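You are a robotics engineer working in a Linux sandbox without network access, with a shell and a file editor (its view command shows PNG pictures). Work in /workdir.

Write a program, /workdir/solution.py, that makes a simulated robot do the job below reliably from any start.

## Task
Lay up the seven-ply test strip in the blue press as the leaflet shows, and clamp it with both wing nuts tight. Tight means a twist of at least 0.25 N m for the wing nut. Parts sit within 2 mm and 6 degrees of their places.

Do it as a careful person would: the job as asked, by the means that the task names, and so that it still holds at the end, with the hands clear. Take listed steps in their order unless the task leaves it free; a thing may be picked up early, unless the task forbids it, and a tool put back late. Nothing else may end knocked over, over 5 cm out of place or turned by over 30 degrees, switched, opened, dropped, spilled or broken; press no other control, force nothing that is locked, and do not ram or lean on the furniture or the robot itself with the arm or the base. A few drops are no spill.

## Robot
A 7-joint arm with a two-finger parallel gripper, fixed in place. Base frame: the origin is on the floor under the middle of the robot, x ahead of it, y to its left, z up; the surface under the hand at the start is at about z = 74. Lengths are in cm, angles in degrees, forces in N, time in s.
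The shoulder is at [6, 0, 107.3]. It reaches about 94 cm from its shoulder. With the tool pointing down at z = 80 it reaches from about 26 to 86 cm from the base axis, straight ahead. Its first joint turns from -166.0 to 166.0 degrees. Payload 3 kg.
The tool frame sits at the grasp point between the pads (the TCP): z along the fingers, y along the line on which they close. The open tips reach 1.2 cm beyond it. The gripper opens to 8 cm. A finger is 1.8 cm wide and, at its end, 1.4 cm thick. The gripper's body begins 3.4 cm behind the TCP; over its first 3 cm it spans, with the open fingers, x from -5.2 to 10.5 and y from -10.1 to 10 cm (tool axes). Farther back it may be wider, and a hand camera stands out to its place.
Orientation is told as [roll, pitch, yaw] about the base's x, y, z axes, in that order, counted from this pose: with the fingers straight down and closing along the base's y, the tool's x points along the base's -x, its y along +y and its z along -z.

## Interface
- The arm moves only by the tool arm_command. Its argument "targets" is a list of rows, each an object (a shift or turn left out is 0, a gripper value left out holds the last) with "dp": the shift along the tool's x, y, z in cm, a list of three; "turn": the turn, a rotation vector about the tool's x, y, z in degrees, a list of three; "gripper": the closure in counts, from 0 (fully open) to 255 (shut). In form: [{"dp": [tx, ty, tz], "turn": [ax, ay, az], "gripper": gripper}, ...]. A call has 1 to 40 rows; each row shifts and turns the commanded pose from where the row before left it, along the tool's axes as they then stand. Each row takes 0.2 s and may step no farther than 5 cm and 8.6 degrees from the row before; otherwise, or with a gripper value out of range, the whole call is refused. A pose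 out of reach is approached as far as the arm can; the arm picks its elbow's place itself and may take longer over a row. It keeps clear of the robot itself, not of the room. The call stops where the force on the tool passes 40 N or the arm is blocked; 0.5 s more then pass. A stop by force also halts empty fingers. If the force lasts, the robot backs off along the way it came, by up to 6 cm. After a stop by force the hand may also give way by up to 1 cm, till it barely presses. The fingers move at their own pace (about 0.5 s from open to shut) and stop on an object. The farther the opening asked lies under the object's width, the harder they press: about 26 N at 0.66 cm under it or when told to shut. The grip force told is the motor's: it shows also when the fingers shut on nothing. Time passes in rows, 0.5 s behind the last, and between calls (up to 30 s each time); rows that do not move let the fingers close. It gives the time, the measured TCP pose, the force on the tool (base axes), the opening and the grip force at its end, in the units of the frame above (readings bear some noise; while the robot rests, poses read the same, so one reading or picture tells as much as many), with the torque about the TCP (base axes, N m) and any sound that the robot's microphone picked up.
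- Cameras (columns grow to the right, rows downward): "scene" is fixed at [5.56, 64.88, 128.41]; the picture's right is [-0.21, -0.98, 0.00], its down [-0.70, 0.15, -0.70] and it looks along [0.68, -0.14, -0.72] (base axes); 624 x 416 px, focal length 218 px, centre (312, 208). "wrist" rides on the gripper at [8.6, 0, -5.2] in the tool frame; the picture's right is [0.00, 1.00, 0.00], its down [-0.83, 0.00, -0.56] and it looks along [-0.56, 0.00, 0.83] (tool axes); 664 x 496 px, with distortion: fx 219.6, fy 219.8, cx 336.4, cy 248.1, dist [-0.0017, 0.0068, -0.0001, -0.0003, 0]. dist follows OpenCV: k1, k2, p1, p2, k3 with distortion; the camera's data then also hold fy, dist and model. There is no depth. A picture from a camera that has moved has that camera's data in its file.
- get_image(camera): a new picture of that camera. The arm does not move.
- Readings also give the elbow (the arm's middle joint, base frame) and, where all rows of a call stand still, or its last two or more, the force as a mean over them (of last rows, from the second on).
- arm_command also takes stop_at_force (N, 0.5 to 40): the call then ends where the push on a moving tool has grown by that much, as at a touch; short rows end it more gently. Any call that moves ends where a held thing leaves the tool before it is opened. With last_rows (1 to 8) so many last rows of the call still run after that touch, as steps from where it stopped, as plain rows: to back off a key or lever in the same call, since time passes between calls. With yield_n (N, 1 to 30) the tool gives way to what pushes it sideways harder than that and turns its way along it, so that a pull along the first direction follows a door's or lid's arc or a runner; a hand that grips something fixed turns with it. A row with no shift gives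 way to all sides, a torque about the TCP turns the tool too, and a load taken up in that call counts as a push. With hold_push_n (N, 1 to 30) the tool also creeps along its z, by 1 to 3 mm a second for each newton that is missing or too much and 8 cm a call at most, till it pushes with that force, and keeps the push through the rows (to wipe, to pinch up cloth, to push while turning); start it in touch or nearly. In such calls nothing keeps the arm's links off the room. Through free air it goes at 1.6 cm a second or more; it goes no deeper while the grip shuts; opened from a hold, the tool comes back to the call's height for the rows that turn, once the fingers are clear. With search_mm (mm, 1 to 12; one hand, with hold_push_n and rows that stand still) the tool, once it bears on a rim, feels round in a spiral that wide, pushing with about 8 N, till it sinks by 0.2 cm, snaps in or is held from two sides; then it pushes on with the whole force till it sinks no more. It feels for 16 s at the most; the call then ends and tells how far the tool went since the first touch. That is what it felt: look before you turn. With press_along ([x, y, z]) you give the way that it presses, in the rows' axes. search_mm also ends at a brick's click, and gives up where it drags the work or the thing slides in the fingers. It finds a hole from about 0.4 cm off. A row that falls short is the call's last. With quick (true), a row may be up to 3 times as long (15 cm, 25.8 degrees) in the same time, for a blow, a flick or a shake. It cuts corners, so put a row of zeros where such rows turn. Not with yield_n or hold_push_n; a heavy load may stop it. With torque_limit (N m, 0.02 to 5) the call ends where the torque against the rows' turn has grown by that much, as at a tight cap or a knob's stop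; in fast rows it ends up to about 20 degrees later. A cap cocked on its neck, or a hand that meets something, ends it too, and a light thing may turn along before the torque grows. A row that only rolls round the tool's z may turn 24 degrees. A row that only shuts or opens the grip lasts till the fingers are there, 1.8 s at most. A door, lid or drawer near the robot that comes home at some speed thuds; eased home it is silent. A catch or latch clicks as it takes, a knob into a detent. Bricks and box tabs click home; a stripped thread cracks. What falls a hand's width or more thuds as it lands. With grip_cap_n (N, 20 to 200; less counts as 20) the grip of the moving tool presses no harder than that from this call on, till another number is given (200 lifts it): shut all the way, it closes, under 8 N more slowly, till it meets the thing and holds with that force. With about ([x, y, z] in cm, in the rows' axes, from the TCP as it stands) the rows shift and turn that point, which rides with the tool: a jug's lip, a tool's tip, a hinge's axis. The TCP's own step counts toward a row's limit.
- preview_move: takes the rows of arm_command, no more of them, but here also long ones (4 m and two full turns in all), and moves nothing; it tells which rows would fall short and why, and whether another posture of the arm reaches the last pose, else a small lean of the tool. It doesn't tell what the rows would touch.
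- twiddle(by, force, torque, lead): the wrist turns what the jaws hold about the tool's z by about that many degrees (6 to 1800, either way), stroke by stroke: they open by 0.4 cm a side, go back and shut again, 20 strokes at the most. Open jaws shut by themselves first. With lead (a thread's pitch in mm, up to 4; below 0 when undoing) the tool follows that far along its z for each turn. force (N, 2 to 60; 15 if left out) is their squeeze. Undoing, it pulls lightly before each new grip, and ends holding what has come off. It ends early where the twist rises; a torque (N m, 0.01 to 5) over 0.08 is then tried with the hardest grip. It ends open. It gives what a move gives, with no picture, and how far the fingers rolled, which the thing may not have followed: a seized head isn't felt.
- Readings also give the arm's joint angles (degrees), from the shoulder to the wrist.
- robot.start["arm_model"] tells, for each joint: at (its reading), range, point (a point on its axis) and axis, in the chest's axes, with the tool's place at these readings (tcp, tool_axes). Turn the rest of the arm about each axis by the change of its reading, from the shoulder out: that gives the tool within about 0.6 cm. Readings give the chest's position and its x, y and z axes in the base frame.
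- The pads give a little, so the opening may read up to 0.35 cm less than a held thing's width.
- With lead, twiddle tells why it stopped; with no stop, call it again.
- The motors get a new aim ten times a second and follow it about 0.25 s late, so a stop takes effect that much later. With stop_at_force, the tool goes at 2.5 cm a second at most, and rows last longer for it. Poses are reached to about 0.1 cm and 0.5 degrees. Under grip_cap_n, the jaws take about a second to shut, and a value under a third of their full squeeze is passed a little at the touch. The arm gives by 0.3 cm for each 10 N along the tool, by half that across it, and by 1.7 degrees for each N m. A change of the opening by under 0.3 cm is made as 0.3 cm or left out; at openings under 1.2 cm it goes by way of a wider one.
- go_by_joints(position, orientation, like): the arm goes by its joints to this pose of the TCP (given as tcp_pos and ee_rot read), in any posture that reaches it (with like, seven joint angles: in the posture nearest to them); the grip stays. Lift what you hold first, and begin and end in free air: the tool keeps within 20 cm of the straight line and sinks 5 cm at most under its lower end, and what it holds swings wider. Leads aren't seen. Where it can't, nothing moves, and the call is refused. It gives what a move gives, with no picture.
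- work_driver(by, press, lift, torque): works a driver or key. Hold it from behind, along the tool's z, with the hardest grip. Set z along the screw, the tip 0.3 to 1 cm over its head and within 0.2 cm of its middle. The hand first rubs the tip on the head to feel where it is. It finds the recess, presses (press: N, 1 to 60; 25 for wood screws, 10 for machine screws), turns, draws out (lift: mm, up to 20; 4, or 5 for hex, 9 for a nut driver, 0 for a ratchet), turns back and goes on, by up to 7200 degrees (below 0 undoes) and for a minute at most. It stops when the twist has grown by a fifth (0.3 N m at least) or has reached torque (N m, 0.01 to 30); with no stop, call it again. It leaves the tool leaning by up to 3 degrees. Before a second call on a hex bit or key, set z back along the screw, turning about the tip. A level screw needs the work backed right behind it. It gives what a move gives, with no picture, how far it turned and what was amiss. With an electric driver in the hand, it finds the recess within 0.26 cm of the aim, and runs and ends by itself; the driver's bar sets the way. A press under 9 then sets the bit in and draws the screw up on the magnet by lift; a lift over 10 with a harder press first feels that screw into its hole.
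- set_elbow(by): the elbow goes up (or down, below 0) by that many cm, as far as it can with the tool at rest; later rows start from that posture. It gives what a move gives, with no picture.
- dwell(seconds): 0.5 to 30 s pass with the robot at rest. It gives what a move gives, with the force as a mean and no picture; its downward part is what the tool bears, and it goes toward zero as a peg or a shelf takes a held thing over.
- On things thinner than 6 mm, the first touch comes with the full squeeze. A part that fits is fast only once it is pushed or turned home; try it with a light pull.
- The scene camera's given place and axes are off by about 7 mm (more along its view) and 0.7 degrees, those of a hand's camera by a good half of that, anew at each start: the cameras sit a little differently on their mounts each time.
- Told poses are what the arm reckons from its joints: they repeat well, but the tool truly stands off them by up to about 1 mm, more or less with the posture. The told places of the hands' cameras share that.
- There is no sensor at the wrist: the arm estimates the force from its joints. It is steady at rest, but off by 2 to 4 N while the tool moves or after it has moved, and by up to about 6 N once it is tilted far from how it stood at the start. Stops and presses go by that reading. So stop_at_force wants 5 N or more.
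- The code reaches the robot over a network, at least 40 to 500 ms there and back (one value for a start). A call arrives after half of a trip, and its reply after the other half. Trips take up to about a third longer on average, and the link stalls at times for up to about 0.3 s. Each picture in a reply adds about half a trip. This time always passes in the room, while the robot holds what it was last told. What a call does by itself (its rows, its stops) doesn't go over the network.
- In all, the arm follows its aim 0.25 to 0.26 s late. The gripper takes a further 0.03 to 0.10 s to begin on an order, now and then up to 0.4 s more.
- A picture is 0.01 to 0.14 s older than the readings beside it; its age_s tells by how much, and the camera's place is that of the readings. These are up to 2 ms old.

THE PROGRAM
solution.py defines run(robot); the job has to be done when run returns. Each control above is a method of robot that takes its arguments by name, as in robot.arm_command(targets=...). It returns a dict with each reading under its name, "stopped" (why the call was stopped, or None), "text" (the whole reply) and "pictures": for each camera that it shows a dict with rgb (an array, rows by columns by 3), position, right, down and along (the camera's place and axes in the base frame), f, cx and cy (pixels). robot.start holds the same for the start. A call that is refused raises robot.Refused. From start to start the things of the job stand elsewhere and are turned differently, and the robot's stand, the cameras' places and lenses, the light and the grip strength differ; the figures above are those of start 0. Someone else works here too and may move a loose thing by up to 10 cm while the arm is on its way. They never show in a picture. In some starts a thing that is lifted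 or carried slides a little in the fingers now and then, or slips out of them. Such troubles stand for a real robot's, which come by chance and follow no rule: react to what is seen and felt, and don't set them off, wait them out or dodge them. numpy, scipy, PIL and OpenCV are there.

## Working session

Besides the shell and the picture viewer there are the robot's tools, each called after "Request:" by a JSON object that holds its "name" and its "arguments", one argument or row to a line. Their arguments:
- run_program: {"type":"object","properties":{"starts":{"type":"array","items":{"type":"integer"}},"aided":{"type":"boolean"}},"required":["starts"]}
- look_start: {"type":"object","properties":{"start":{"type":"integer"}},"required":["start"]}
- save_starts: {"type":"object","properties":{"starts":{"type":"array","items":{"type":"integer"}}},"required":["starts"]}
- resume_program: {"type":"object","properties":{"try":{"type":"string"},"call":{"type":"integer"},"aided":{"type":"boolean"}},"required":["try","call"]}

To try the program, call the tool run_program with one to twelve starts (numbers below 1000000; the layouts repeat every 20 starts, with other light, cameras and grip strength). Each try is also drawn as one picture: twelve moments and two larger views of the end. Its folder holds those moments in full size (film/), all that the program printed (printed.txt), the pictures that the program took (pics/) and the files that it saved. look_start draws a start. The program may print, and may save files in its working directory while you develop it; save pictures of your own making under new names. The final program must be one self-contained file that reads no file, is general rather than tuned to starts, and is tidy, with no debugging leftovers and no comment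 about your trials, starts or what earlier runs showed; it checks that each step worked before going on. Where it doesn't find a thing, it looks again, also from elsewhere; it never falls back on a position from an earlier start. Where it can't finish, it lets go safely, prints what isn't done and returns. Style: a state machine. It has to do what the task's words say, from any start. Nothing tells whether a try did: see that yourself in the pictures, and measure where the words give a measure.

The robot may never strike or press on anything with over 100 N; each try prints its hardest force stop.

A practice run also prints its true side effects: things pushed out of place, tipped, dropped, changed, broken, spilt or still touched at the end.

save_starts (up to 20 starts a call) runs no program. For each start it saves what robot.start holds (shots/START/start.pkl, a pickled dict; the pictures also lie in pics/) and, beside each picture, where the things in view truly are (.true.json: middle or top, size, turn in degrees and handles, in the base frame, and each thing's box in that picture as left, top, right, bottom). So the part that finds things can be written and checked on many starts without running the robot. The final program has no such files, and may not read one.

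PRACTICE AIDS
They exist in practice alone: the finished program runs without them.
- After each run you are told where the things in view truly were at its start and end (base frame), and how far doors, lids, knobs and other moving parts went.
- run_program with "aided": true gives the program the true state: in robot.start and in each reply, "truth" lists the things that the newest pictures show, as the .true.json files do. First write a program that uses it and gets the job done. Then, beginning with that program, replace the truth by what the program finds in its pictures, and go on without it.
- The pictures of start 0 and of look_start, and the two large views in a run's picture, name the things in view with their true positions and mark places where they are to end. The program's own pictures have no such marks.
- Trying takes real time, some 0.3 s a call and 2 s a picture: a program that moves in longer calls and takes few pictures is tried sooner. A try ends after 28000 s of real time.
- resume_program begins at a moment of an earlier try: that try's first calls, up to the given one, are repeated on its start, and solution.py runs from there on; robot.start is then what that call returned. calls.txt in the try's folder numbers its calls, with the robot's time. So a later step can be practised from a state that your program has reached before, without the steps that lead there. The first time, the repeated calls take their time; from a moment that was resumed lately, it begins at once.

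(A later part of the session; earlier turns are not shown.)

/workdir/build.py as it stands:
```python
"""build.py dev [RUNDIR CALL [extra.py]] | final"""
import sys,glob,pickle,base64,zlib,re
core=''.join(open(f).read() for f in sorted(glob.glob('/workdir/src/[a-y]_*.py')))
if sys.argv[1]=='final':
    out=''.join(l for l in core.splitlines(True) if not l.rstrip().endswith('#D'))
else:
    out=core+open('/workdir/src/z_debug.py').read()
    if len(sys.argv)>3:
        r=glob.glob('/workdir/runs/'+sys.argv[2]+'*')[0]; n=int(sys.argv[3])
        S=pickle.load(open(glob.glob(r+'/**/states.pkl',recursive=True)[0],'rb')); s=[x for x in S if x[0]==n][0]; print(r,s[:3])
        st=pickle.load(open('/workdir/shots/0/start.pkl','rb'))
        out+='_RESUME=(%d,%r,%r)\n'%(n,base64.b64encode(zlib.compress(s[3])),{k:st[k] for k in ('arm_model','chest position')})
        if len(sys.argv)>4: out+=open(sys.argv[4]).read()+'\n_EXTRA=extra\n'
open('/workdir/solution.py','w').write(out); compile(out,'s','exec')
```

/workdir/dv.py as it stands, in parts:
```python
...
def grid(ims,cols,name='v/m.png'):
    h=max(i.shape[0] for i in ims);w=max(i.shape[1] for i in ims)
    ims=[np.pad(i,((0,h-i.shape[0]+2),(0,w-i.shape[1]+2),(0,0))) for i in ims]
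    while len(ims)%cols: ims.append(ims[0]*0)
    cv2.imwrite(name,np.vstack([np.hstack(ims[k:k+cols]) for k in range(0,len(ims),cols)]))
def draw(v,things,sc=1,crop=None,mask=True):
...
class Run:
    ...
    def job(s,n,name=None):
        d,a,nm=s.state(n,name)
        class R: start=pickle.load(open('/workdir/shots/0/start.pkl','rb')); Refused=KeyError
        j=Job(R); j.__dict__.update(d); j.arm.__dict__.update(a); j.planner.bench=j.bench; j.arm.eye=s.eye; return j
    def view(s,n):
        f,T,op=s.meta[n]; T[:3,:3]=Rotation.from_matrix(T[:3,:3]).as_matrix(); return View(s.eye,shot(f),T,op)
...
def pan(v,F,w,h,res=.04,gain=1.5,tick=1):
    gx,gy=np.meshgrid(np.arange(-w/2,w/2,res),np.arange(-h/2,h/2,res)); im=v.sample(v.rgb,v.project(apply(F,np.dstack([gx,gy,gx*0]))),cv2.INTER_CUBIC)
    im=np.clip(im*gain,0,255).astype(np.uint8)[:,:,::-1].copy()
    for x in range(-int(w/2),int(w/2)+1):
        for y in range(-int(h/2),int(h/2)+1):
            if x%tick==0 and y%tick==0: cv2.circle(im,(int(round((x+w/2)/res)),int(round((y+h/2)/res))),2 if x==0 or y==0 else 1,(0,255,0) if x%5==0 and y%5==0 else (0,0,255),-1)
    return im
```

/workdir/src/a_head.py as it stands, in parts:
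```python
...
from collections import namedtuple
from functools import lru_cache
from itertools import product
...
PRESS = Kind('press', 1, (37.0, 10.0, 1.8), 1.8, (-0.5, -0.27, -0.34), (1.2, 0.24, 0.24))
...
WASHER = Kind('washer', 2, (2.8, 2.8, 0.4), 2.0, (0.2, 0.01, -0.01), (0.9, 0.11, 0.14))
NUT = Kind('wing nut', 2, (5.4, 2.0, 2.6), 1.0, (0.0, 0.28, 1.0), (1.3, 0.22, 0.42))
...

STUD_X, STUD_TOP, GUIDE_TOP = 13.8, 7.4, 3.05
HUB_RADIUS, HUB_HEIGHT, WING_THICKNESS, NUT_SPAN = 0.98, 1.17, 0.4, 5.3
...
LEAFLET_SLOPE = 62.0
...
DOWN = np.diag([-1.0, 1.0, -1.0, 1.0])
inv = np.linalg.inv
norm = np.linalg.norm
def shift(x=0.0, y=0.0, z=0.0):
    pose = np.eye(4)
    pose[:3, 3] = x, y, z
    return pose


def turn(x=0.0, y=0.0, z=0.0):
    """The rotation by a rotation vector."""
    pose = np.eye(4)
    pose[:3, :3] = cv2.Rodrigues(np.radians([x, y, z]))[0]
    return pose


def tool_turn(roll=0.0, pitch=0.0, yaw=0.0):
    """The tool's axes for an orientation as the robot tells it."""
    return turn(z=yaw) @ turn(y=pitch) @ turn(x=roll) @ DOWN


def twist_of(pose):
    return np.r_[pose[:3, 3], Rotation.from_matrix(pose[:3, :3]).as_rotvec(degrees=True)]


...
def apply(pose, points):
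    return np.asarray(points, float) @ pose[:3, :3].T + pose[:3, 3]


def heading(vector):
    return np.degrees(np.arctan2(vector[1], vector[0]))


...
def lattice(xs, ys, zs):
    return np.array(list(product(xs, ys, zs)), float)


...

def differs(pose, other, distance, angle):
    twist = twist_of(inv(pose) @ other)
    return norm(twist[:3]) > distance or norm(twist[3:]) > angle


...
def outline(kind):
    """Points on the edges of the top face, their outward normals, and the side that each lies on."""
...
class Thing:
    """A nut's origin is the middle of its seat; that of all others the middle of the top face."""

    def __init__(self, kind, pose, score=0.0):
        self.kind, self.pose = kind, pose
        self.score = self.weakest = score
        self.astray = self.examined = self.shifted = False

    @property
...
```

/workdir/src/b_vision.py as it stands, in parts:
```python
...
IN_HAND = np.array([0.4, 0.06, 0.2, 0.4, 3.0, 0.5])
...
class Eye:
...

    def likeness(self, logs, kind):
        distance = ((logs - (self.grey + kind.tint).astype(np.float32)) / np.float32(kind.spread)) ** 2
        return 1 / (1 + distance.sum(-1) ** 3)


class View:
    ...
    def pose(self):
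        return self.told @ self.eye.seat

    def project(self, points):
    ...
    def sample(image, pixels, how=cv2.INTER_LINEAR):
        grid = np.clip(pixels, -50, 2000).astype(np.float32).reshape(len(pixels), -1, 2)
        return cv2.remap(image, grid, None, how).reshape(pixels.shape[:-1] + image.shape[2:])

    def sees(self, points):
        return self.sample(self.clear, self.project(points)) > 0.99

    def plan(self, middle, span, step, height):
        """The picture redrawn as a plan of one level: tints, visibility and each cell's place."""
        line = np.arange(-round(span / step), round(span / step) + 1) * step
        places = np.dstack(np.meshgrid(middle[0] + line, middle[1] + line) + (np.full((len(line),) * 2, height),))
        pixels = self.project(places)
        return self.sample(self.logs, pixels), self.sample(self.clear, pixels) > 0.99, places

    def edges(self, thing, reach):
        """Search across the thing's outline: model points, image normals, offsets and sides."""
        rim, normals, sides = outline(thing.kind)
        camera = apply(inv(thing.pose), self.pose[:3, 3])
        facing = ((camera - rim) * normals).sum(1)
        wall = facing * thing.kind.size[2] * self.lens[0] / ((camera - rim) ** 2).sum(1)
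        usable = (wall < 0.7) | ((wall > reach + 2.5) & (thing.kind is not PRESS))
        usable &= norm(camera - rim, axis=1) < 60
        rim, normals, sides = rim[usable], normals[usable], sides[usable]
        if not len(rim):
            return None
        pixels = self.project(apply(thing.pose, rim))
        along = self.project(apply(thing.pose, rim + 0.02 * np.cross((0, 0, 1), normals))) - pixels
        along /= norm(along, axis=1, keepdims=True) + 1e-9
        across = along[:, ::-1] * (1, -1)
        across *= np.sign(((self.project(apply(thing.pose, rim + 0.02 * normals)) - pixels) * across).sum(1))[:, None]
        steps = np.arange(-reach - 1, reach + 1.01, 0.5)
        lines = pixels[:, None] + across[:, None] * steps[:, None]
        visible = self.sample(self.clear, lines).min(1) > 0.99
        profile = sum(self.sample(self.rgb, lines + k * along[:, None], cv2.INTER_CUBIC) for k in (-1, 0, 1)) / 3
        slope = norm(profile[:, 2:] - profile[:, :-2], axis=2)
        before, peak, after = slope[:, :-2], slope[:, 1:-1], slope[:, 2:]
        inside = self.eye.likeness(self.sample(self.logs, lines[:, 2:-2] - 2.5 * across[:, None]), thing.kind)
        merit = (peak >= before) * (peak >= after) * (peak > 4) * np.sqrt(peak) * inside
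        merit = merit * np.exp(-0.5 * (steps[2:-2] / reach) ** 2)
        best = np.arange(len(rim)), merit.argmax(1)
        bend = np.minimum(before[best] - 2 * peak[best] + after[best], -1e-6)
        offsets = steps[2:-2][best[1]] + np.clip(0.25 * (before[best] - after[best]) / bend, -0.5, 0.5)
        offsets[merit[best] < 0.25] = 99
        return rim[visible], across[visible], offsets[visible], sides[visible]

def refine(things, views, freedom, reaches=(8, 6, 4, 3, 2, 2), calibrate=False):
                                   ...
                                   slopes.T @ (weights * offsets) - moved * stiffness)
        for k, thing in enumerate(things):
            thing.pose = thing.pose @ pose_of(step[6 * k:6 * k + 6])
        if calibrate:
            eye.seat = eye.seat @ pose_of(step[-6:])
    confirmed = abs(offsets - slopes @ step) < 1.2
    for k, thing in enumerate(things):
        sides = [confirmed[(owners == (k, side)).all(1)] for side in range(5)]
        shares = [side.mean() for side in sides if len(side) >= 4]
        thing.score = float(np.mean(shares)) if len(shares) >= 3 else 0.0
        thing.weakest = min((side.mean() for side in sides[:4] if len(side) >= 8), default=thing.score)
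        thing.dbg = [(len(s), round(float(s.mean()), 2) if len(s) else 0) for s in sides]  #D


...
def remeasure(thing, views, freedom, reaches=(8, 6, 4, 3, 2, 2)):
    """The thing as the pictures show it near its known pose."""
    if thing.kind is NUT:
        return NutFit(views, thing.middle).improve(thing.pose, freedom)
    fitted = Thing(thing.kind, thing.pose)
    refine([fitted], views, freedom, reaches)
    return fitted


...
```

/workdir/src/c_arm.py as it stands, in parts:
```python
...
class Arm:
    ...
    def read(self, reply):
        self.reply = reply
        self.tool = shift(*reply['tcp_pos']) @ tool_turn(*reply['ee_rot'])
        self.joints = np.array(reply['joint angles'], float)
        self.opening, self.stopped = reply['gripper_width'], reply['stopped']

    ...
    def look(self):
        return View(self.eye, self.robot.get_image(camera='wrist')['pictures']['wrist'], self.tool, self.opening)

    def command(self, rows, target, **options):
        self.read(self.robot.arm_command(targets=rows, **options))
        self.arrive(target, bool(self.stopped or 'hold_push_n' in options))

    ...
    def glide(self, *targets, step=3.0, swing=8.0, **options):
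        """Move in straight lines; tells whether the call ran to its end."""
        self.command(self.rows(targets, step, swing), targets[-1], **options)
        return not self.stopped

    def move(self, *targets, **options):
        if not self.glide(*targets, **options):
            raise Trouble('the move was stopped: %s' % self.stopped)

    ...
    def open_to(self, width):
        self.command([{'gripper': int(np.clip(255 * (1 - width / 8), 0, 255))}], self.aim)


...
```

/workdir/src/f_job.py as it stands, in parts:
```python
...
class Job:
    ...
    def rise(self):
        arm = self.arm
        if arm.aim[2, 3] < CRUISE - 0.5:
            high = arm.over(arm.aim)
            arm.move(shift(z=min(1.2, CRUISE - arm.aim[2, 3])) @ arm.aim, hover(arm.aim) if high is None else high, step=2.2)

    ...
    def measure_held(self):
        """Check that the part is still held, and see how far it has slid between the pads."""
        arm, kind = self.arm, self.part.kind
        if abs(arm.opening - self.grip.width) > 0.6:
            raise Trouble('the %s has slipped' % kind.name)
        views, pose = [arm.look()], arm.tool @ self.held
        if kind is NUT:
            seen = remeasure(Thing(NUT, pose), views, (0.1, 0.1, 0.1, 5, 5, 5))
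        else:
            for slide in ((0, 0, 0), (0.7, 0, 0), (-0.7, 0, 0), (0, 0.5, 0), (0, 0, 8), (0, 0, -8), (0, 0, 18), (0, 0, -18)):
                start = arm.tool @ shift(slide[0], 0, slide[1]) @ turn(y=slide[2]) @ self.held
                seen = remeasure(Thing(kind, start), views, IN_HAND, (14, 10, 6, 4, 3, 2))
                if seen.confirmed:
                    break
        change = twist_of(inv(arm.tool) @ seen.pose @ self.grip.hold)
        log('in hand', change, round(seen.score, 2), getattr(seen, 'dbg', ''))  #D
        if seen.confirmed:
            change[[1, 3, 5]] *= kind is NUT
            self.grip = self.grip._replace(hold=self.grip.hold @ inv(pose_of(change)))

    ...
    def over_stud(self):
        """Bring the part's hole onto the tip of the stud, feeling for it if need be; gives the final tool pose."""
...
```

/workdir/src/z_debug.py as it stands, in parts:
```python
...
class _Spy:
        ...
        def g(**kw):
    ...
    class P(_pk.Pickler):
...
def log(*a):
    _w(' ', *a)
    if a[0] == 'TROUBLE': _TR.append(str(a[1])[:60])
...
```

```bash
cd /workdir && grep -vE "view|pic" runs/014_start6/log.txt | sed -e 's/joints allow[^]]*]//' -e 's/the commanded pose.*//' -e 's/  */ /g' | cut -c1-250
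```

```text
 #409 arm t=656 p=[35.88, 46.94, 85.38] r=[2.1, -2.3, -105.0] F=[-2.3, 3.1, 1.0] T=[-0.24, -0.47, -0.07] w=5.33 g=38 
 above [ 13.86 -0.05 9.54 155.26 -89.62 -4.76] q7 -192.5
 #410 arm t=658 p=[35.83, 46.85, 85.04] r=[1.9, -2.2, -105.0] F=[-0.3, 4.0, 2.1] T=[-0.27, -0.1, -0.1] w=5.33 g=37 STOP stopped in row 9: the force on the tool changed by as much as was asked; 
 touch [ 13.83 0.05 9.2 155.37 -89.69 -4.47] q7 -192.6
 #411 arm t=668 p=[35.85, 46.88, 84.91] r=[2.0, -2.3, -15.4] F=[-3.0, 3.6, 4.1] T=[-0.03, -0.03, -0.07] w=5.33 g=38 
 first [ 13.84 0.01 9.07 171.57 45.35 -2.65] q7 56.3
 #412 arm t=670 p=[35.85, 46.87, 84.9] r=[1.9, -2.3, -15.4] F=[-0.6, 1.7, 1.5] T=[-0.03, -0.01, -0.09] w=6.62 g=0 mean force: [-0.74, 1.82, 1.54] | 
 nut [ 0.02 0.04 7.46 1.03 1.65 119.5 ] 0.8988878377256855
 #414 arm t=672 p=[35.86, 46.83, 84.74] r=[-1.7, 2.3, 165.1] F=[-0.2, 3.6, 0.6] T=[-0.45, -0.1, 0.11] w=6.62 g=0 
 #415 arm t=673 p=[35.93, 46.83, 84.7] r=[0.2, 0.1, 164.9] F=[-0.9, 1.8, 1.3] T=[-0.25, -0.03, -0.02] w=6.62 g=0 
 nut [ -0.04 -0.09 7.54 -4.79 -0.11 112.89] 0.7211921817663511
 #417 arm t=675 p=[35.95, 46.85, 84.69] r=[0.3, 0.1, 164.9] F=[-0.1, 4.9, 0.2] T=[-0.32, 0.11, -0.04] w=5.33 g=38 mean force: [0.26, 4.3, 0.25] | 
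 #418 arm t=686 p=[35.72, 46.9, 84.6] r=[0.0, 0.2, -15.3] F=[-2.7, 6.1, 2.8] T=[0.19, 0.04, -0.14] w=5.33 g=38 
 stroke [ 13.95 0.09 8.76 -173.95 -46.07 -0.3 ] q7 56.1
 #419 arm t=688 p=[35.72, 46.9, 84.6] r=[0.1, 0.2, -15.4] F=[0.4, 2.4, 2.8] T=[0.03, -0.01, -0.14] w=6.62 g=0 mean force: [0.34, 2.47, 2.84] | 
 #420 arm t=690 p=[36.04, 46.73, 84.72] r=[0.3, 0.1, 165.4] F=[0.8, 3.3, 1.7] T=[-0.11, 0.14, -0.14] w=6.62 g=0 
 #421 arm t=691 p=[35.99, 46.75, 84.7] r=[0.3, 0.0, 165.0] F=[0.0, 2.6, 1.1] T=[-0.03, 0.0, -0.17] w=6.62 g=0 mean force: [-0.09, 2.64, 1.04] | 
 nut [ -0.06 -0.06 7.47 -3.7 -2.36 115.31] 0.7159691783107003
 #423 arm t=693 p=[35.99, 46.81, 84.69] r=[0.2, 0.1, 165.0] F=[0.0, 2.5, -0.4] T=[-0.04, -0.01, -0.15] w=5.33 g=38 mean force: [0.11, 2.86, -0.21] | 
 #424 arm t=696 p=[35.96, 46.75, 84.68] r=[0.3, 0.0, 129.2] F=[-2.1, 2.8, 0.4] T=[-0.25, -0.45, 0.09] w=5.33 g=38 STOP stopped in row 9: the torque grew by the amount asked; 
 stroke [ 13.67 0.03 8.84 9.15 179.75 0.47] q7 -74.2
 #425 dwe t=698 p=[35.96, 46.75, 84.68] r=[0.3, 0.0, 129.2] F=[-2.2, 3.1, 0.5] T=[-0.23, -0.47, 0.08] w=5.33 g=38 mean force: [-2.27, 3.13, 0.43]
 #426 arm t=699 p=[35.95, 46.75, 84.68] r=[0.3, 0.0, 126.5] F=[-1.8, 1.2, 0.3] T=[0.07, -0.41, 0.2] w=5.33 g=38 
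 more [ 13.68 0.03 8.84 13.39 179.48 0.47] q7 -71.6
 #427 dwe t=700 p=[35.95, 46.75, 84.68] r=[0.3, 0.0, 126.5] F=[-1.8, 1.4, 0.3] T=[0.04, -0.42, 0.21] w=5.33 g=38 mean force: [-1.78, 1.34, 0.33]
 #428 arm t=702 p=[35.94, 46.74, 84.68] r=[0.3, 0.0, 123.5] F=[-2.4, 2.0, 0.6] T=[-0.16, -0.57, 0.18] w=5.33 g=38 
 more [ 13.68 0.05 8.84 18.08 179.06 0.47] q7 -68.9
 #429 dwe t=703 p=[35.95, 46.74, 84.68] r=[0.3, 0.0, 123.5] F=[-2.8, 2.2, 0.6] T=[-0.14, -0.56, 0.19] w=5.33 g=38 mean force: [-2.68, 2.14, 0.63]
 #430 arm t=704 p=[35.94, 46.74, 84.68] r=[0.3, 0.0, 120.5] F=[0.8, 0.2, 2.2] T=[0.07, -0.23, 0.17] w=5.33 g=39 
 more [ 13.68 0.05 8.84 22.76 178.52 0.47] q7 -66.2
 #431 dwe t=705 p=[35.94, 46.74, 84.68] r=[0.3, 0.0, 120.5] F=[0.8, 0.3, 2.2] T=[0.09, -0.22, 0.15] w=5.33 g=38 mean force: [0.8, 0.31, 2.16]
 #432 arm t=707 p=[35.93, 46.73, 84.68] r=[0.3, 0.0, 117.4] F=[-0.9, 1.8, 2.0] T=[-0.03, -0.37, 0.12] w=5.33 g=37 
 more [ 13.68 0.06 8.84 27.58 177.83 0.47] q7 -63.3
 #433 dwe t=708 p=[35.93, 46.73, 84.68] r=[0.3, 0.0, 117.4] F=[-0.8, 1.8, 1.9] T=[-0.03, -0.38, 0.1] w=5.33 g=38 mean force: [-0.86, 1.79, 1.91]
 #434 arm t=709 p=[35.92, 46.73, 84.68] r=[0.3, 0.0, 114.3] F=[-0.6, 5.0, 1.6] T=[-0.39, -0.27, 0.13] w=5.33 g=38 
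 more [ 13.69 0.07 8.84 32.38 177.01 0.46] q7 -60.4
 #435 dwe t=710 p=[35.92, 46.73, 84.68] r=[0.3, 0.0, 114.3] F=[-0.6, 5.0, 1.5] T=[-0.39, -0.27, 0.13] w=5.33 g=38 mean force: [-0.6, 4.96, 1.51]
 #436 arm t=712 p=[35.92, 46.73, 84.68] r=[0.3, 0.0, 111.3] F=[-3.6, 1.4, 1.6] T=[-0.17, -0.29, 0.12] w=5.33 g=38 
 more [ 13.69 0.07 8.84 37. 176.09 0.46] q7 -57.6
 #437 dwe t=713 p=[35.92, 46.73, 84.68] r=[0.3, 0.1, 111.3] F=[-3.8, 1.1, 1.7] T=[-0.17, -0.27, 0.11] w=5.33 g=37 mean force: [-3.84, 1.01, 1.8]
 #438 arm t=714 p=[35.91, 46.73, 84.67] r=[0.3, 0.1, 108.3] F=[-3.7, -0.3, 2.0] T=[-0.09, -0.33, 0.1] w=5.33 g=38 
 more [ 13.69 0.08 8.83 -41.6 -175.1 -0.49] q7 -54.9
 #439 dwe t=716 p=[35.91, 46.73, 84.67] r=[0.3, 0.1, 108.3] F=[-3.7, -0.3, 2.0] T=[-0.1, -0.3, 0.08] w=5.33 g=38 mean force: [-3.69, -0.33, 1.97]
 #440 arm t=717 p=[35.88, 46.73, 84.68] r=[0.3, 0.1, 105.4] F=[-4.0, 1.8, 1.7] T=[-0.28, -0.24, 0.08] w=5.33 g=38 
 more [ 13.71 0.1 8.84 -46.02 -174. -0.5 ] q7 -52.2
 #441 dwe t=718 p=[35.88, 46.73, 84.68] r=[0.3, 0.1, 105.4] F=[-3.9, 1.7, 1.6] T=[-0.3, -0.23, 0.07] w=5.33 g=38 mean force: [-3.96, 1.79, 1.71]
 #442 arm t=720 p=[35.87, 46.73, 84.68] r=[0.3, 0.1, 102.3] F=[-1.6, 2.9, 0.3] T=[-0.4, 0.06, 0.06] w=5.33 g=38 
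 more [ 13.72 0.1 8.84 -50.71 -172.7 -0.5 ] q7 -49.3
 #443 dwe t=721 p=[35.87, 46.73, 84.68] r=[0.3, 0.1, 102.3] F=[-1.6, 2.9, 0.3] T=[-0.42, 0.05, 0.04] w=5.33 g=38 mean force: [-1.64, 2.87, 0.26]
 #444 arm t=722 p=[35.87, 46.73, 84.68] r=[0.3, 0.1, 99.4] F=[-3.7, 0.6, 2.1] T=[-0.24, -0.18, -0.08] w=5.33 g=38 
 more [ 13.72 0.1 8.84 -55.07 -171.36 -0.5 ] q7 -46.6
 #445 dwe t=723 p=[35.87, 46.73, 84.68] r=[0.3, 0.1, 99.4] F=[-3.8, 0.6, 2.1] T=[-0.23, -0.18, -0.08] w=5.33 g=38 mean force: [-3.75, 0.56, 2.09]
 #446 arm t=725 p=[35.86, 46.73, 84.68] r=[0.3, 0.1, 96.4] F=[-3.3, -0.3, 2.2] T=[-0.08, -0.26, -0.08] w=5.33 g=38 
 more [ 13.73 0.11 8.84 59.54 169.86 0.5 ] q7 -43.8
 #447 dwe t=726 p=[35.86, 46.73, 84.68] r=[0.3, 0.1, 96.4] F=[-3.3, -0.3, 2.2] T=[-0.11, -0.26, -0.07] w=5.33 g=38 mean force: [-3.25, -0.31, 2.27]
 #448 arm t=727 p=[35.85, 46.73, 84.68] r=[0.3, 0.1, 93.4] F=[-4.4, 1.4, 2.3] T=[-0.29, -0.24, 0.0] w=5.33 g=38 
 more [ 13.74 0.12 8.84 63.96 168.24 0.5 ] q7 -41.0
 #449 dwe t=728 p=[35.85, 46.73, 84.68] r=[0.3, 0.1, 93.4] F=[-4.4, 1.4, 2.3] T=[-0.28, -0.26, -0.02] w=5.33 g=39 mean force: [-4.48, 1.42, 2.31]
 #450 arm t=730 p=[35.84, 46.73, 84.68] r=[0.3, 0.2, 90.4] F=[-2.3, 1.4, 2.3] T=[-0.16, 0.06, -0.01] w=5.33 g=38 
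 more [ 13.74 0.13 8.84 -68.32 -166.45 -0.56] q7 -38.2
 #451 dwe t=731 p=[35.84, 46.73, 84.68] r=[0.3, 0.2, 90.4] F=[-2.4, 1.4, 2.3] T=[-0.2, 0.07, -0.01] w=5.33 g=38 mean force: [-2.34, 1.43, 2.36]
 #452 arm t=732 p=[35.83, 46.73, 84.68] r=[0.3, 0.2, 87.5] F=[-1.6, 0.7, 1.9] T=[-0.15, 0.06, 0.03] w=5.33 g=38 
 more [ 13.75 0.13 8.84 -72.51 -164.68 -0.56] q7 -35.5
 #453 arm t=733 p=[35.96, 46.81, 84.68] r=[0.3, 0.1, 87.2] F=[-0.3, 2.0, -0.1] T=[-0.11, 0.03, -0.04] w=6.62 g=0 mean force: [-0.15, 2.03, 0.42] | 
 #455 arm t=734 p=[35.98, 46.73, 87.62] r=[0.3, 0.1, 87.2] F=[-0.8, 2.2, -1.2] T=[-0.07, -0.25, 0.15] w=6.62 g=0 
```

```bash
cd /workdir && cat > ex5.py <<'E'
def extra(job):
    arm=job.arm; P=job.bench.press.pose
    def where(tag): log(tag, twist_of(inv(P) @ arm.tool @ DOWN), 'q7', arm.joints[6])
    job.over_stud(); where('above')
    arm.glide(shift(z=-1.6) @ arm.aim, step=0.1, stop_at_force=7); where('touch')
    S=P@shift(STUD_X)
    t0=arm.aim
    def spun(t,a,dz=0): return S@shift(z=dz)@turn(z=-a)@inv(S)@t
    arm.glide(*[spun(t0,a) for a in np.arange(7.5,271,7.5)], hold_push_n=5); where('first')
    arm.open_to(6.6); job.holding=False
    yaw=heading((inv(S)@arm.tool)[:3,1])-90
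    z=7.45+1.6
    arm.command([{'turn':[0,0,-22.5]}]*8, arm.aim@turn(z=-180))
    arm.move(S@shift(z=z)@tool_turn(yaw=yaw+180)); where('back')
    for k in range(3):
        arm.read(job.robot.twiddle(by=1080,force=30,torque=0.5,lead=1.25)); arm.aim=arm.tool; where('twiddled')
        v=arm.look()
    job.rise(); arm.look()
E
python build.py dev 012_start6 408 ex5.py
```

```text
/workdir/runs/012_start6 (408, 'start_thread', 17)
```

Request:
{"name": "resume_program", "arguments": {
  "try": "012_start6",
  "call": 408
}}

```text
start 6: the program ran to its end; ended at 839 s after 13 calls; force stops 1, the hardest at 40 N; side effects: press nut is still touched; picture: runs/015_start6/film.png
truly, at the start (base frame, cm): face veneer middle [58.2, 3.5, 75.9], turned -71.0 degrees; crossband middle [-1.4, 59.3, 76.0], turned -52.0 degrees; crossband middle [4.7, 52.4, 76.0], turned -49.0 degrees; crossband middle [10.7, 45.4, 76.0], turned -50.0 degrees; core veneer middle [65.9, 6.4, 75.9], turned -69.0 degrees; crossband middle [4.9, 64.7, 76.0], turned -47.0 degrees; crossband middle [10.9, 57.8, 76.0], turned -49.0 degrees; crossband middle [17.0, 50.8, 76.0], turned -49.0 degrees; core veneer middle [81.3, 12.0, 75.9], turned -70.0 degrees; crossband middle [11.2, 70.2, 76.0], turned -52.0 degrees; crossband middle [17.2, 63.2, 76.0], turned -51.0 degrees; crossband middle [23.2, 56.3, 76.0], turned -47.0 degrees; face veneer middle [73.5, 9.4, 75.9], turned -70.0 degrees; pressure plate middle [27.8, 27.4, 74.5], turned -48.0 degrees; clamp beam middle [39.9, 27.4, 75.5], turned -40.0 degrees; thick washer middle [25.8, 74.9, 75.8], turned -48.0 degrees
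truly, at the end (base frame, cm): face veneer middle [45.6, 37.1, 75.9], turned -45.0 degrees; crossband middle [45.6, 37.1, 76.9], turned -45.0 degrees; crossband middle [45.5, 37.1, 76.3], turned -45.0 degrees; crossband middle [40.6, 42.1, 76.3], turned -45.0 degrees; core veneer middle [45.6, 37.1, 76.6], turned -45.0 degrees; crossband middle [40.6, 42.1, 77.6], turned -45.0 degrees; crossband middle [40.6, 42.1, 76.9], turned -45.0 degrees; core veneer middle [45.7, 37.1, 77.3], turned -45.0 degrees; crossband middle [45.6, 37.2, 77.6], turned -45.0 degrees; face veneer middle [45.7, 37.1, 77.9], turned -45.0 degrees; pressure plate middle [45.7, 37.1, 78.6], turned -45.0 degrees; clamp beam middle [45.6, 37.1, 81.0], turned -45.0 degrees; thick washer middle [55.4, 27.4, 83.3], turned -93.0 degrees; thick washer middle [35.8, 46.9, 82.1], turned 25.0 degrees; wing nut middle [36.8, 61.2, 75.8], turned -155.0 degrees; wing nut middle [35.9, 46.9, 83.6], turned 90.0 degrees
EXC Trouble('the move was stopped: stopped in row 3: the force on the tool passed its limit at 40 N (the readings are from after the stop); the commanded pose is now the measured one') laid 17 t 838.6
```

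```bash
cd /workdir && grep -vE "view|pic" runs/015_start6/log.txt | sed -e 's/joints allow[^]]*]//' -e 's/the commanded pose.*//' -e 's/  */ /g' | cut -c1-450
```

```text
 #409 arm t=656 p=[35.88, 46.94, 85.38] r=[2.1, -2.3, -105.0] F=[-2.3, 3.1, 1.0] T=[-0.24, -0.47, -0.07] w=5.33 g=38 
 above [ 13.86 -0.05 9.54 3.68 0.81 119.98] q7 -192.5
 #410 arm t=658 p=[35.83, 46.85, 85.04] r=[1.9, -2.2, -105.0] F=[-0.3, 4.0, 2.1] T=[-0.27, -0.1, -0.1] w=5.33 g=37 STOP stopped in row 9: the force on the tool changed by as much as was asked; 
 touch [ 13.83 0.05 9.2 3.45 0.66 119.98] q7 -192.6
 #411 arm t=666 p=[35.85, 46.88, 84.91] r=[1.8, -2.3, -15.4] F=[-3.8, 2.7, 4.7] T=[-0.01, -0.23, -0.06] w=5.33 g=38 
 first [ 13.84 0.01 9.07 -2.39 -3.16 -150.35] q7 56.4
 #412 arm t=667 p=[35.85, 46.87, 84.9] r=[1.9, -2.3, -15.5] F=[-2.0, 2.5, 0.5] T=[-0.19, -0.35, -0.03] w=6.62 g=0 mean force: [-1.95, 2.61, 0.45] | 
 #413 arm t=670 p=[35.94, 46.78, 84.73] r=[-1.7, 2.4, 165.2] F=[-0.8, 3.6, -0.8] T=[-0.21, -0.28, 0.01] w=6.62 g=0 
 #414 arm t=670 p=[35.96, 46.87, 84.79] r=[0.0, 0.3, 164.8] F=[-0.2, 3.1, 2.0] T=[-0.34, -0.31, -0.06] w=6.62 g=0 
 back [13.76 -0.06 8.95 -0.08 0.29 29.77] q7 -107.2
 #415 twi t=734 p=[35.89, 46.87, 84.38] r=[-0.2, 0.0, -15.7] F=[-0.3, 1.4, -0.9] T=[-0.28, -0.33, 0.08] w=6.84 g=0 mean force: [0.05, 2.3, -0.5] | fingers rolled: 1080.0 | strokes: 7
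 twiddled [ 13.81 -0.01 8.54 -0.07 0.26 -150.73] q7 69.9
 #417 twi t=797 p=[35.85, 46.84, 83.97] r=[0.5, 0.4, -76.9] F=[-0.8, 3.3, 1.5] T=[-0.35, -0.22, -0.02] w=6.84 g=0 mean force: [-0.8, 3.13, 0.65] | fingers rolled: 960.0 | strokes: 6
 twiddled [ 13.81 0.04 8.13 -0.33 0.79 148.07] q7 118.9
 #419 twi t=837 p=[35.87, 46.9, 83.6] r=[-0.1, -0.4, 55.3] F=[-0.1, 4.1, 0.1] T=[-0.31, -0.28, -0.03] w=1.97 g=27 STOP the grip shut on nothing mean force: [-0.11, 4.15, 0.2] | fingers rolled: 259.0 | strokes: 3 | stopped: the grip shut on nothing
 twiddled [ 13.84 -0.02 7.76 -0.36 -0.26 -79.73] q7 3.8
 #421 arm t=839 p=[35.76, 46.76, 84.37] r=[0.0, 0.1, 55.2] F=[-2.8, 0.4, -2.5] T=[-0.03, -0.31, -0.04] w=1.92 g=37 STOP stopped in row 3: the force on the tool passed its limit at 40 N (the readings are from after the stop); 
Traceback (most recent call last):
 File "solution.py", line 1509, in run
 if _EXTRA: _EXTRA(job)
 ~~~~~~^^^^^
 File "solution.py", line 1533, in extra
 job.rise(); arm.look()
 ~~~~~~~~^^
 File "solution.py", line 1066, in rise
 arm.move(shift(z=min(1.2, CRUISE - arm.aim[2, 3])) @ arm.aim, hover(arm.aim) if high is None else high, step=2.2)
 ~~~~~~~~^^^^^^^^^^^^^^^^^^^^^^^^^^^^^^^^^^^^^^^^^^^^^^^^^^^^^^^^^^^^^^^^^^^^^^^^^^^^^^^^^^^^^^^^^^^^^^^^^^^^^^^^^
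 File "solution.py", line 598, in move
 raise Trouble('the move was stopped: %s' % self.stopped)
<run_path>.Trouble: the move was stopped: stopped in row 3: the force on the tool passed its limit at 40 N (the readings are from after the stop); 
```

```bash
cd /workdir && cat > t4.py <<'E'
from dv import *
best=[]
for name in ('012_start5','012_start6','012_start0','012_start1'):
    r=Run(name); j=r.job(40); L=j.bench.leaflet.pose@turn(x=-LEAFLET_SLOPE)@shift(0,-14.5,0)
    C=apply(L,lattice((-18,0,18),(-12,0,12),[0]))
    for n in list(r.meta)[:400]:
        f,T,op=r.meta[n]
        cam=T@shift(8.63,0,-5.13); d=L[:3,3]-cam[:3,3]; ax=T[:3,:3]@np.array([-.56,0,.83])
        best.append((d@ax/norm(d)/norm(d),name,n))
best.sort(reverse=True); print(best[:6])
ims=[]
for _,name,n in best[:2]:
    r=Run(name); j=r.job(40); L=j.bench.leaflet.pose@turn(x=-LEAFLET_SLOPE)@shift(0,-14.5,0)
    ims.append(pan(r.view(n),L@turn(y=180),44,31,.05,1.0,100))
grid(ims,2)
E
python t4.py; ls pics runs/002_start5/pics runs/003_start5/pics | head -40
```

```text
[(np.float64(0.05889451384299825), '012_start1', 290), (np.float64(0.058859418432989835), '012_start1', 296), (np.float64(0.033891149373694654), '012_start1', 285), (np.float64(0.03366709798399694), '012_start1', 287), (np.float64(0.02519463989022439), '012_start5', 317), (np.float64(0.02504510737588444), '012_start5', 323)]
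pics:

runs/002_start5/pics:
000_scene.json
000_scene.png
000_wrist.json
000_wrist.png
004_wrist.json
004_wrist.png
007_wrist.json
007_wrist.png
009_wrist.json
009_wrist.png
011_wrist.json
011_wrist.png
014_wrist.json
014_wrist.png
016_wrist.json
016_wrist.png
018_wrist.json
018_wrist.png
021_wrist.json
021_wrist.png
023_wrist.json
023_wrist.png
025_wrist.json
025_wrist.png
029_wrist.json
029_wrist.png
031_wrist.json
031_wrist.png
034_wrist.json
034_wrist.png
036_wrist.json
036_wrist.png
038_wrist.json
038_wrist.png
040_wrist.json
040_wrist.png
043_wrist.json
```

View /workdir/v/m.png

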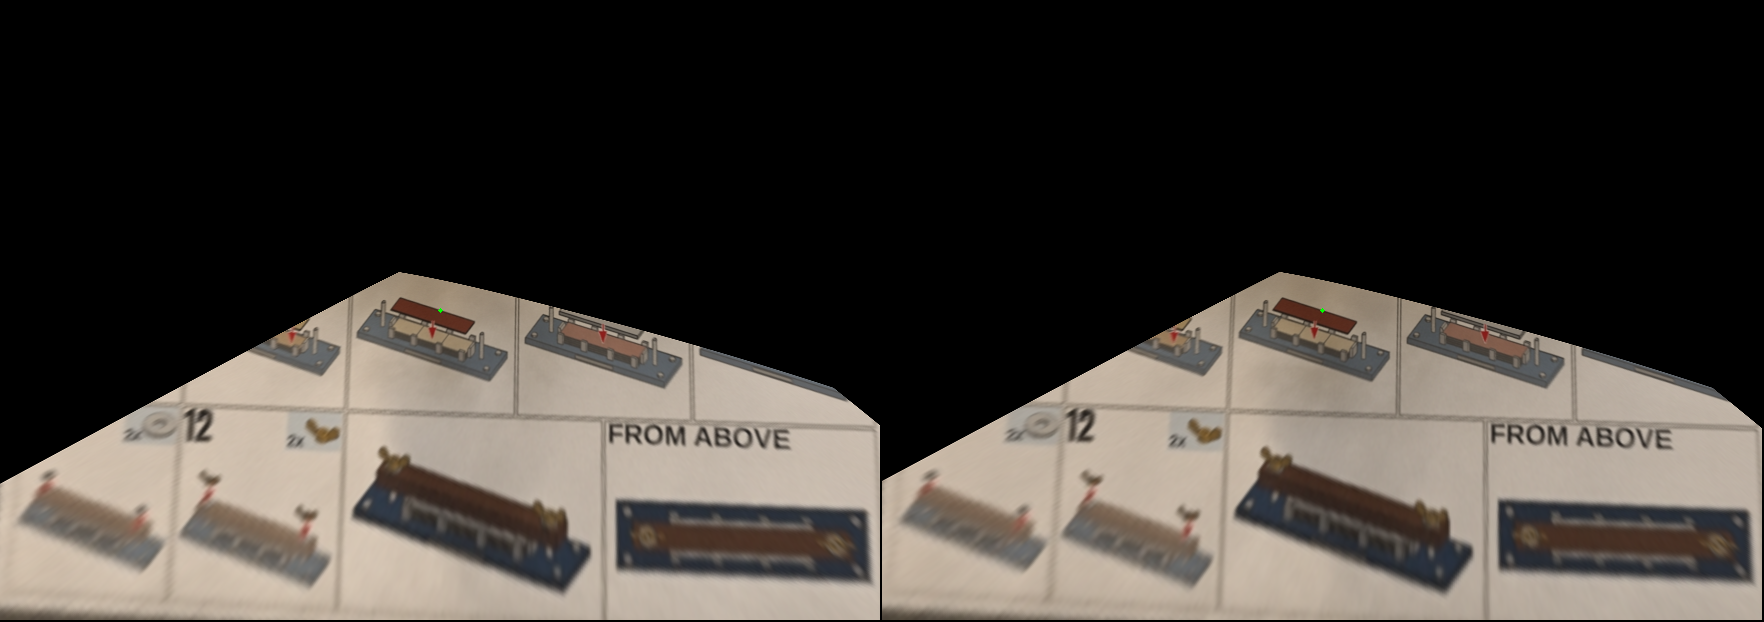

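```bash
cd /workdir && cat > ed.py <<'E'
A='/workdir/src/a_head.py'; B='/workdir/src/b_vision.py'; C='/workdir/src/c_arm.py'; D='/workdir/src/d_bench.py'; E='/workdir/src/e_plan.py'; J='/workdir/src/f_job.py'; Z='/workdir/src/z_debug.py'
def sub(f,a,b,n=1):
    s=open(f).read(); assert s.count(a)>=1,(f,a); open(f,'w').write(s.replace(a,b) if n==0 else s.replace(a,b,n))
def between(f,a,b,new):
    s=open(f).read(); i=s.index(a); j=s.index(b,i+1); open(f,'w').write(s[:i]+new+s[j:])
E
python - <<'X'
from ed import *
sub(A,"STUD_X, STUD_TOP, GUIDE_TOP = 13.8, 7.4, 3.05","STUD_X, STUD_TOP, GUIDE_TOP, PITCH = 13.8, 7.6, 3.05, 0.15")
sub(A,'''    def __init__(self, kind, pose, score=0.0):
        self.kind, self.pose = kind, pose
        self.score = self.weakest = score
        self.astray = self.examined = self.shifted = False
''','''    astray = examined = shifted = held = False
    tint = None

    def __init__(self, kind, pose, score=0.0):
        self.kind, self.pose = kind, pose
        self.score = self.weakest = score
''')
sub(A,'''def differs(''','''def screwed(pose, stud, angle):
    """The pose carried down a stud's thread by an angle."""
    return stud @ shift(z=-PITCH * angle / 360) @ turn(z=-angle) @ inv(stud) @ pose


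def differs(''')
sub(A,"from functools","from copy import copy\nfrom functools")
sub(B,'''    def likeness(self, logs, kind):
        distance = ((logs - (self.grey + kind.tint).astype(np.float32)) / np.float32(kind.spread)) ** 2
''','''    def likeness(self, logs, kind, tint=None):
        tint = self.grey + kind.tint if tint is None else tint
        distance = ((logs - tint.astype(np.float32)) / np.float32(kind.spread)) ** 2
''')
sub(B,'''        usable = (wall < 0.7) | ((wall > reach + 2.5) & (thing.kind is not PRESS))
''','''        usable = (wall < 0.7) | ((wall > reach + 2.5) & (thing.kind is not PRESS))
        if thing.held:
            foot = rim * (1, 1, -1) - (0, 0, thing.kind.size[2])
            rim, usable = np.where((facing > 0)[:, None], foot, rim), sides < 4
''')
sub(B,"2.5 * across[:, None]), thing.kind)","2.5 * across[:, None]), thing.kind, thing.tint)")
sub(B,'''    fitted = Thing(thing.kind, thing.pose)
''','''    fitted = copy(thing)
''')
sub(B,'''    def plan(self, middle''','''    def tint_of(self, thing):
        """The colour that the thing's top face has in this light."""
        rim, normals, sides = outline(thing.kind)
        points = apply(thing.pose, (rim - 0.5 * normals)[sides < 4])
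        points = points[self.sees(points)]
        return np.median(self.sample(self.logs, self.project(points)), 0) if len(points) > 3 else None

    def plan(self, middle''')
between(J,"        views, pose = [arm.look()], arm.tool @ self.held","        change = twist_of",'''        view, guess = arm.look(), Thing(kind, arm.tool @ self.held)
        if kind is NUT:
            seen = remeasure(guess, [view], (0.1, 0.1, 0.1, 5, 5, 5))
        else:
            guess.held, guess.tint = True, view.tint_of(guess)
            for x, z, pitch in ((0, 0, 0), (0.7, 0, 0), (-0.7, 0, 0), (0, 0.5, 0), (0, 0, 8), (0, 0, -8), (0, 0, 18), (0, 0, -18)):
                guess.pose = arm.tool @ shift(x, 0, z) @ turn(y=pitch) @ self.held
                seen = remeasure(guess, [view], IN_HAND, (14, 10, 6, 4, 3, 2))
                if seen.confirmed:
                    break
''')
X
cat > t4.py <<'E'
from dv import *
for name in ('012_start5','012_start6','012_start0','012_start1'):
    r=Run(name); out={}
    for k,s in enumerate(r.S):
        if s[1]=='carry' and r.S[k-1][1]=='grasp':
            j=r.job(s[0],'carry'); n=min(x for x in r.meta if x>s[0])
            if j.part.kind is NUT or n>s[0]+4: continue
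            v=r.view(n); g=Thing(j.part.kind,v.tool@j.held); g.held=True; g.tint=v.tint_of(g)
            seen=remeasure(g,[v],IN_HAND,(14,10,6,4,3,2)); c=twist_of(inv(v.tool)@seen.pose@j.grip.hold)
            out.setdefault(j.part.kind.name[:5],[]).append('%d:%.2f,%.2f,%.1f(%.1f %.1f)'%(n,c[0],c[2],c[4],seen.score,seen.weakest))
    print(name)
    for k,v in out.items(): print('  ',k,' '.join(v))
E
python t4.py
```

```text
012_start5
   face  40:-0.01,-0.14,0.1(1.0 0.9) 272:0.02,-0.01,0.1(1.0 1.0)
   cross 60:-0.04,-0.02,-0.1(0.0 0.9) 80:-0.09,0.02,0.1(0.9 1.0) 98:-0.10,0.09,0.0(1.0 1.0) 137:-0.06,0.05,0.0(1.0 0.9) 159:-0.10,0.01,0.0(0.0 1.0) 179:-0.04,0.02,-0.0(0.9 0.9) 215:-0.04,-0.02,-0.2(0.9 0.9) 233:-0.07,0.03,0.2(1.0 1.0) 252:-0.03,-0.02,0.0(0.0 0.9)
   core  122:0.03,-0.02,-0.0(1.0 0.9) 197:-0.03,-0.04,-0.1(1.0 1.0)
   press 302:0.02,0.11,-0.2(1.0 1.0)
   clamp 339:0.00,0.02,-0.6(0.0 0.9)
   washe 355:-0.06,0.05,-0.7(0.0 0.0) 371:0.07,-0.02,-1.2(0.0 0.0)
012_start6
   face  40:0.04,-0.01,-0.0(1.0 1.0) 258:0.01,-0.02,-0.0(1.0 1.0)
   cross 55:-0.06,0.00,0.2(1.0 1.0) 73:-0.10,-0.00,0.1(1.0 1.0) 92:-0.16,-0.00,0.1(1.0 1.0) 127:-0.02,-0.02,0.0(1.0 1.0) 146:-0.08,0.58,0.5(1.0 1.0) 166:-0.10,0.01,0.3(1.0 1.0) 201:-0.02,0.59,0.5(1.0 1.0) 221:-0.05,0.03,0.1(1.0 0.9) 240:-0.08,-0.05,-0.0(0.9 1.0)
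   core  111:0.03,0.02,0.1(1.0 0.9) 185:-0.00,-0.03,-0.2(1.0 0.9)
   press 273:0.02,0.05,0.0(1.0 0.9)
   clamp 308:-0.00,-0.02,-0.2(0.0 0.9)
   washe 346:0.03,-0.13,-1.3(0.0 1.0) 362:-0.02,0.03,-0.0(0.0 0.0)
012_start0
   face  42:0.00,0.03,0.0(1.0 1.0)
   cross 61:-0.05,-0.03,0.1(0.9 0.7) 79:-0.09,0.02,0.2(1.0 1.0) 97:0.06,0.65,-0.4(1.0 1.0) 148:-0.02,-0.02,0.2(0.9 0.8) 168:-0.12,-0.02,0.3(1.0 1.0) 187:0.02,0.02,0.2(0.0 0.9) 233:-0.07,-0.01,0.2(0.0 0.8) 251:-0.08,-0.02,0.1(0.0 1.0)
   core  126:-0.08,0.28,1.6(1.0 1.0) 215:-0.03,-0.01,0.1(1.0 1.0)
012_start1
   face  40:0.02,-0.06,-0.1(1.0 1.0) 260:-0.06,-0.01,-0.0(1.0 0.9)
   cross 56:-0.07,0.07,0.1(1.0 1.0) 74:-0.03,0.00,0.3(1.0 1.0) 94:0.10,-0.02,-0.1(1.0 1.0) 127:-0.04,0.02,0.1(0.0 1.0) 147:0.07,-0.04,0.1(0.0 1.0) 167:0.04,0.01,0.1(1.0 1.0) 201:-0.01,-0.00,0.1(0.0 1.0) 221:0.14,-0.04,-0.4(0.9 0.6) 241:0.09,-0.04,-0.4(0.9 0.7)
   core  112:0.03,-0.03,-0.2(1.0 1.0) 186:0.06,-0.01,0.1(0.9 0.9)
   press 275:0.01,0.05,0.0(1.0 1.0)
   clamp 374:0.00,-0.03,0.1(0.0 0.9)
   washe 393:-0.44,0.11,5.1(0.0 1.0) 412:0.05,0.01,-0.1(0.0 0.0)
```

```bash
cd /workdir && python - <<'X'
from ed import *
sub(B,"foot, rim), sides < 4","foot, rim), (sides < 4) | (facing < 0)")
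sub(B,"""for side in sides if len(side) >= 4]
        thing.score = float(np.mean(shares)) if len(shares) >= 3 else 0.0""","""for side in sides if len(side) >= 3]
        thing.score = float(np.mean(shares)) if len(shares) >= 3 - thing.held else 0.0""")
X
cat > t4.py <<'E'
from dv import *
ims=[]
for name,ns in (('012_start5',(355,371,339)),('012_start6',(346,362,308)),('012_start1',(393,412,374))):
    r=Run(name)
    for n in ns:
        j=r.job(n-1); v=r.view(n)
        g=Thing(j.part.kind,v.tool@j.held); g.held=True; g.tint=v.tint_of(g)
        seen=remeasure(g,[v],IN_HAND,(14,10,6,4,3,2)); c=twist_of(inv(v.tool)@seen.pose@j.grip.hold); print(n,c,seen.score,seen.dbg)
        sc=3 if g.kind is WASHER else 1
        im=draw(v,[seen],sc,(250,255,425,400) if sc==3 else (70,0,600,440),True).copy(); cv2.putText(im,str(n),(4,18),0,.6,(0,255,0),2); ims.append(im)
grid(ims,3)
E
python t4.py
```

```text
355 [-0.04 -0.04  0.03  0.19 -0.51 -0.  ] 1.0 [(7, 1.0), (2, 1.0), (7, 1.0), (2, 1.0), (7, 1.0)]
371 [-0.02 -0.01  0.01  0.05 -0.09 -0.01] 0.9047619047619048 [(7, 1.0), (1, 1.0), (7, 0.71), (2, 1.0), (7, 1.0)]
339 [-0.05 -0.05  0.02  0.02 -0.58 -0.3 ] 0.8928571428571429 [(0, 0), (14, 0.93), (0, 0), (14, 1.0), (4, 0.75)]
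346 [ 0.01  0.02 -0.11 -1.22 -1.62 -0.16] 1.0 [(0, 0), (8, 1.0), (1, 1.0), (9, 1.0), (8, 1.0)]
362 [-0.01  0.    0.03 -0.06  0.09  0.  ] 0.8095238095238096 [(7, 0.71), (1, 1.0), (7, 0.71), (1, 1.0), (8, 1.0)]
308 [ 0.   -0.04 -0.02 -0.05 -0.14 -0.07] 0.9761904761904763 [(0, 0), (14, 0.93), (0, 0), (12, 1.0), (5, 1.0)]
393 [-0.42 -0.15  0.1  -1.85  5.28  0.  ] 0.6805555555555555 [(6, 0.67), (1, 1.0), (8, 1.0), (2, 1.0), (8, 0.38)]
412 [ 0.04  0.05  0.01 -0.02 -0.07 -0.  ] 0.9523809523809524 [(7, 1.0), (1, 1.0), (7, 0.86), (1, 1.0), (8, 1.0)]
374 [-0.01 -0.07 -0.03  0.05  0.05 -0.1 ] 0.9666666666666667 [(0, 0), (15, 0.93), (0, 0), (16, 1.0), (2, 1.0)]
```

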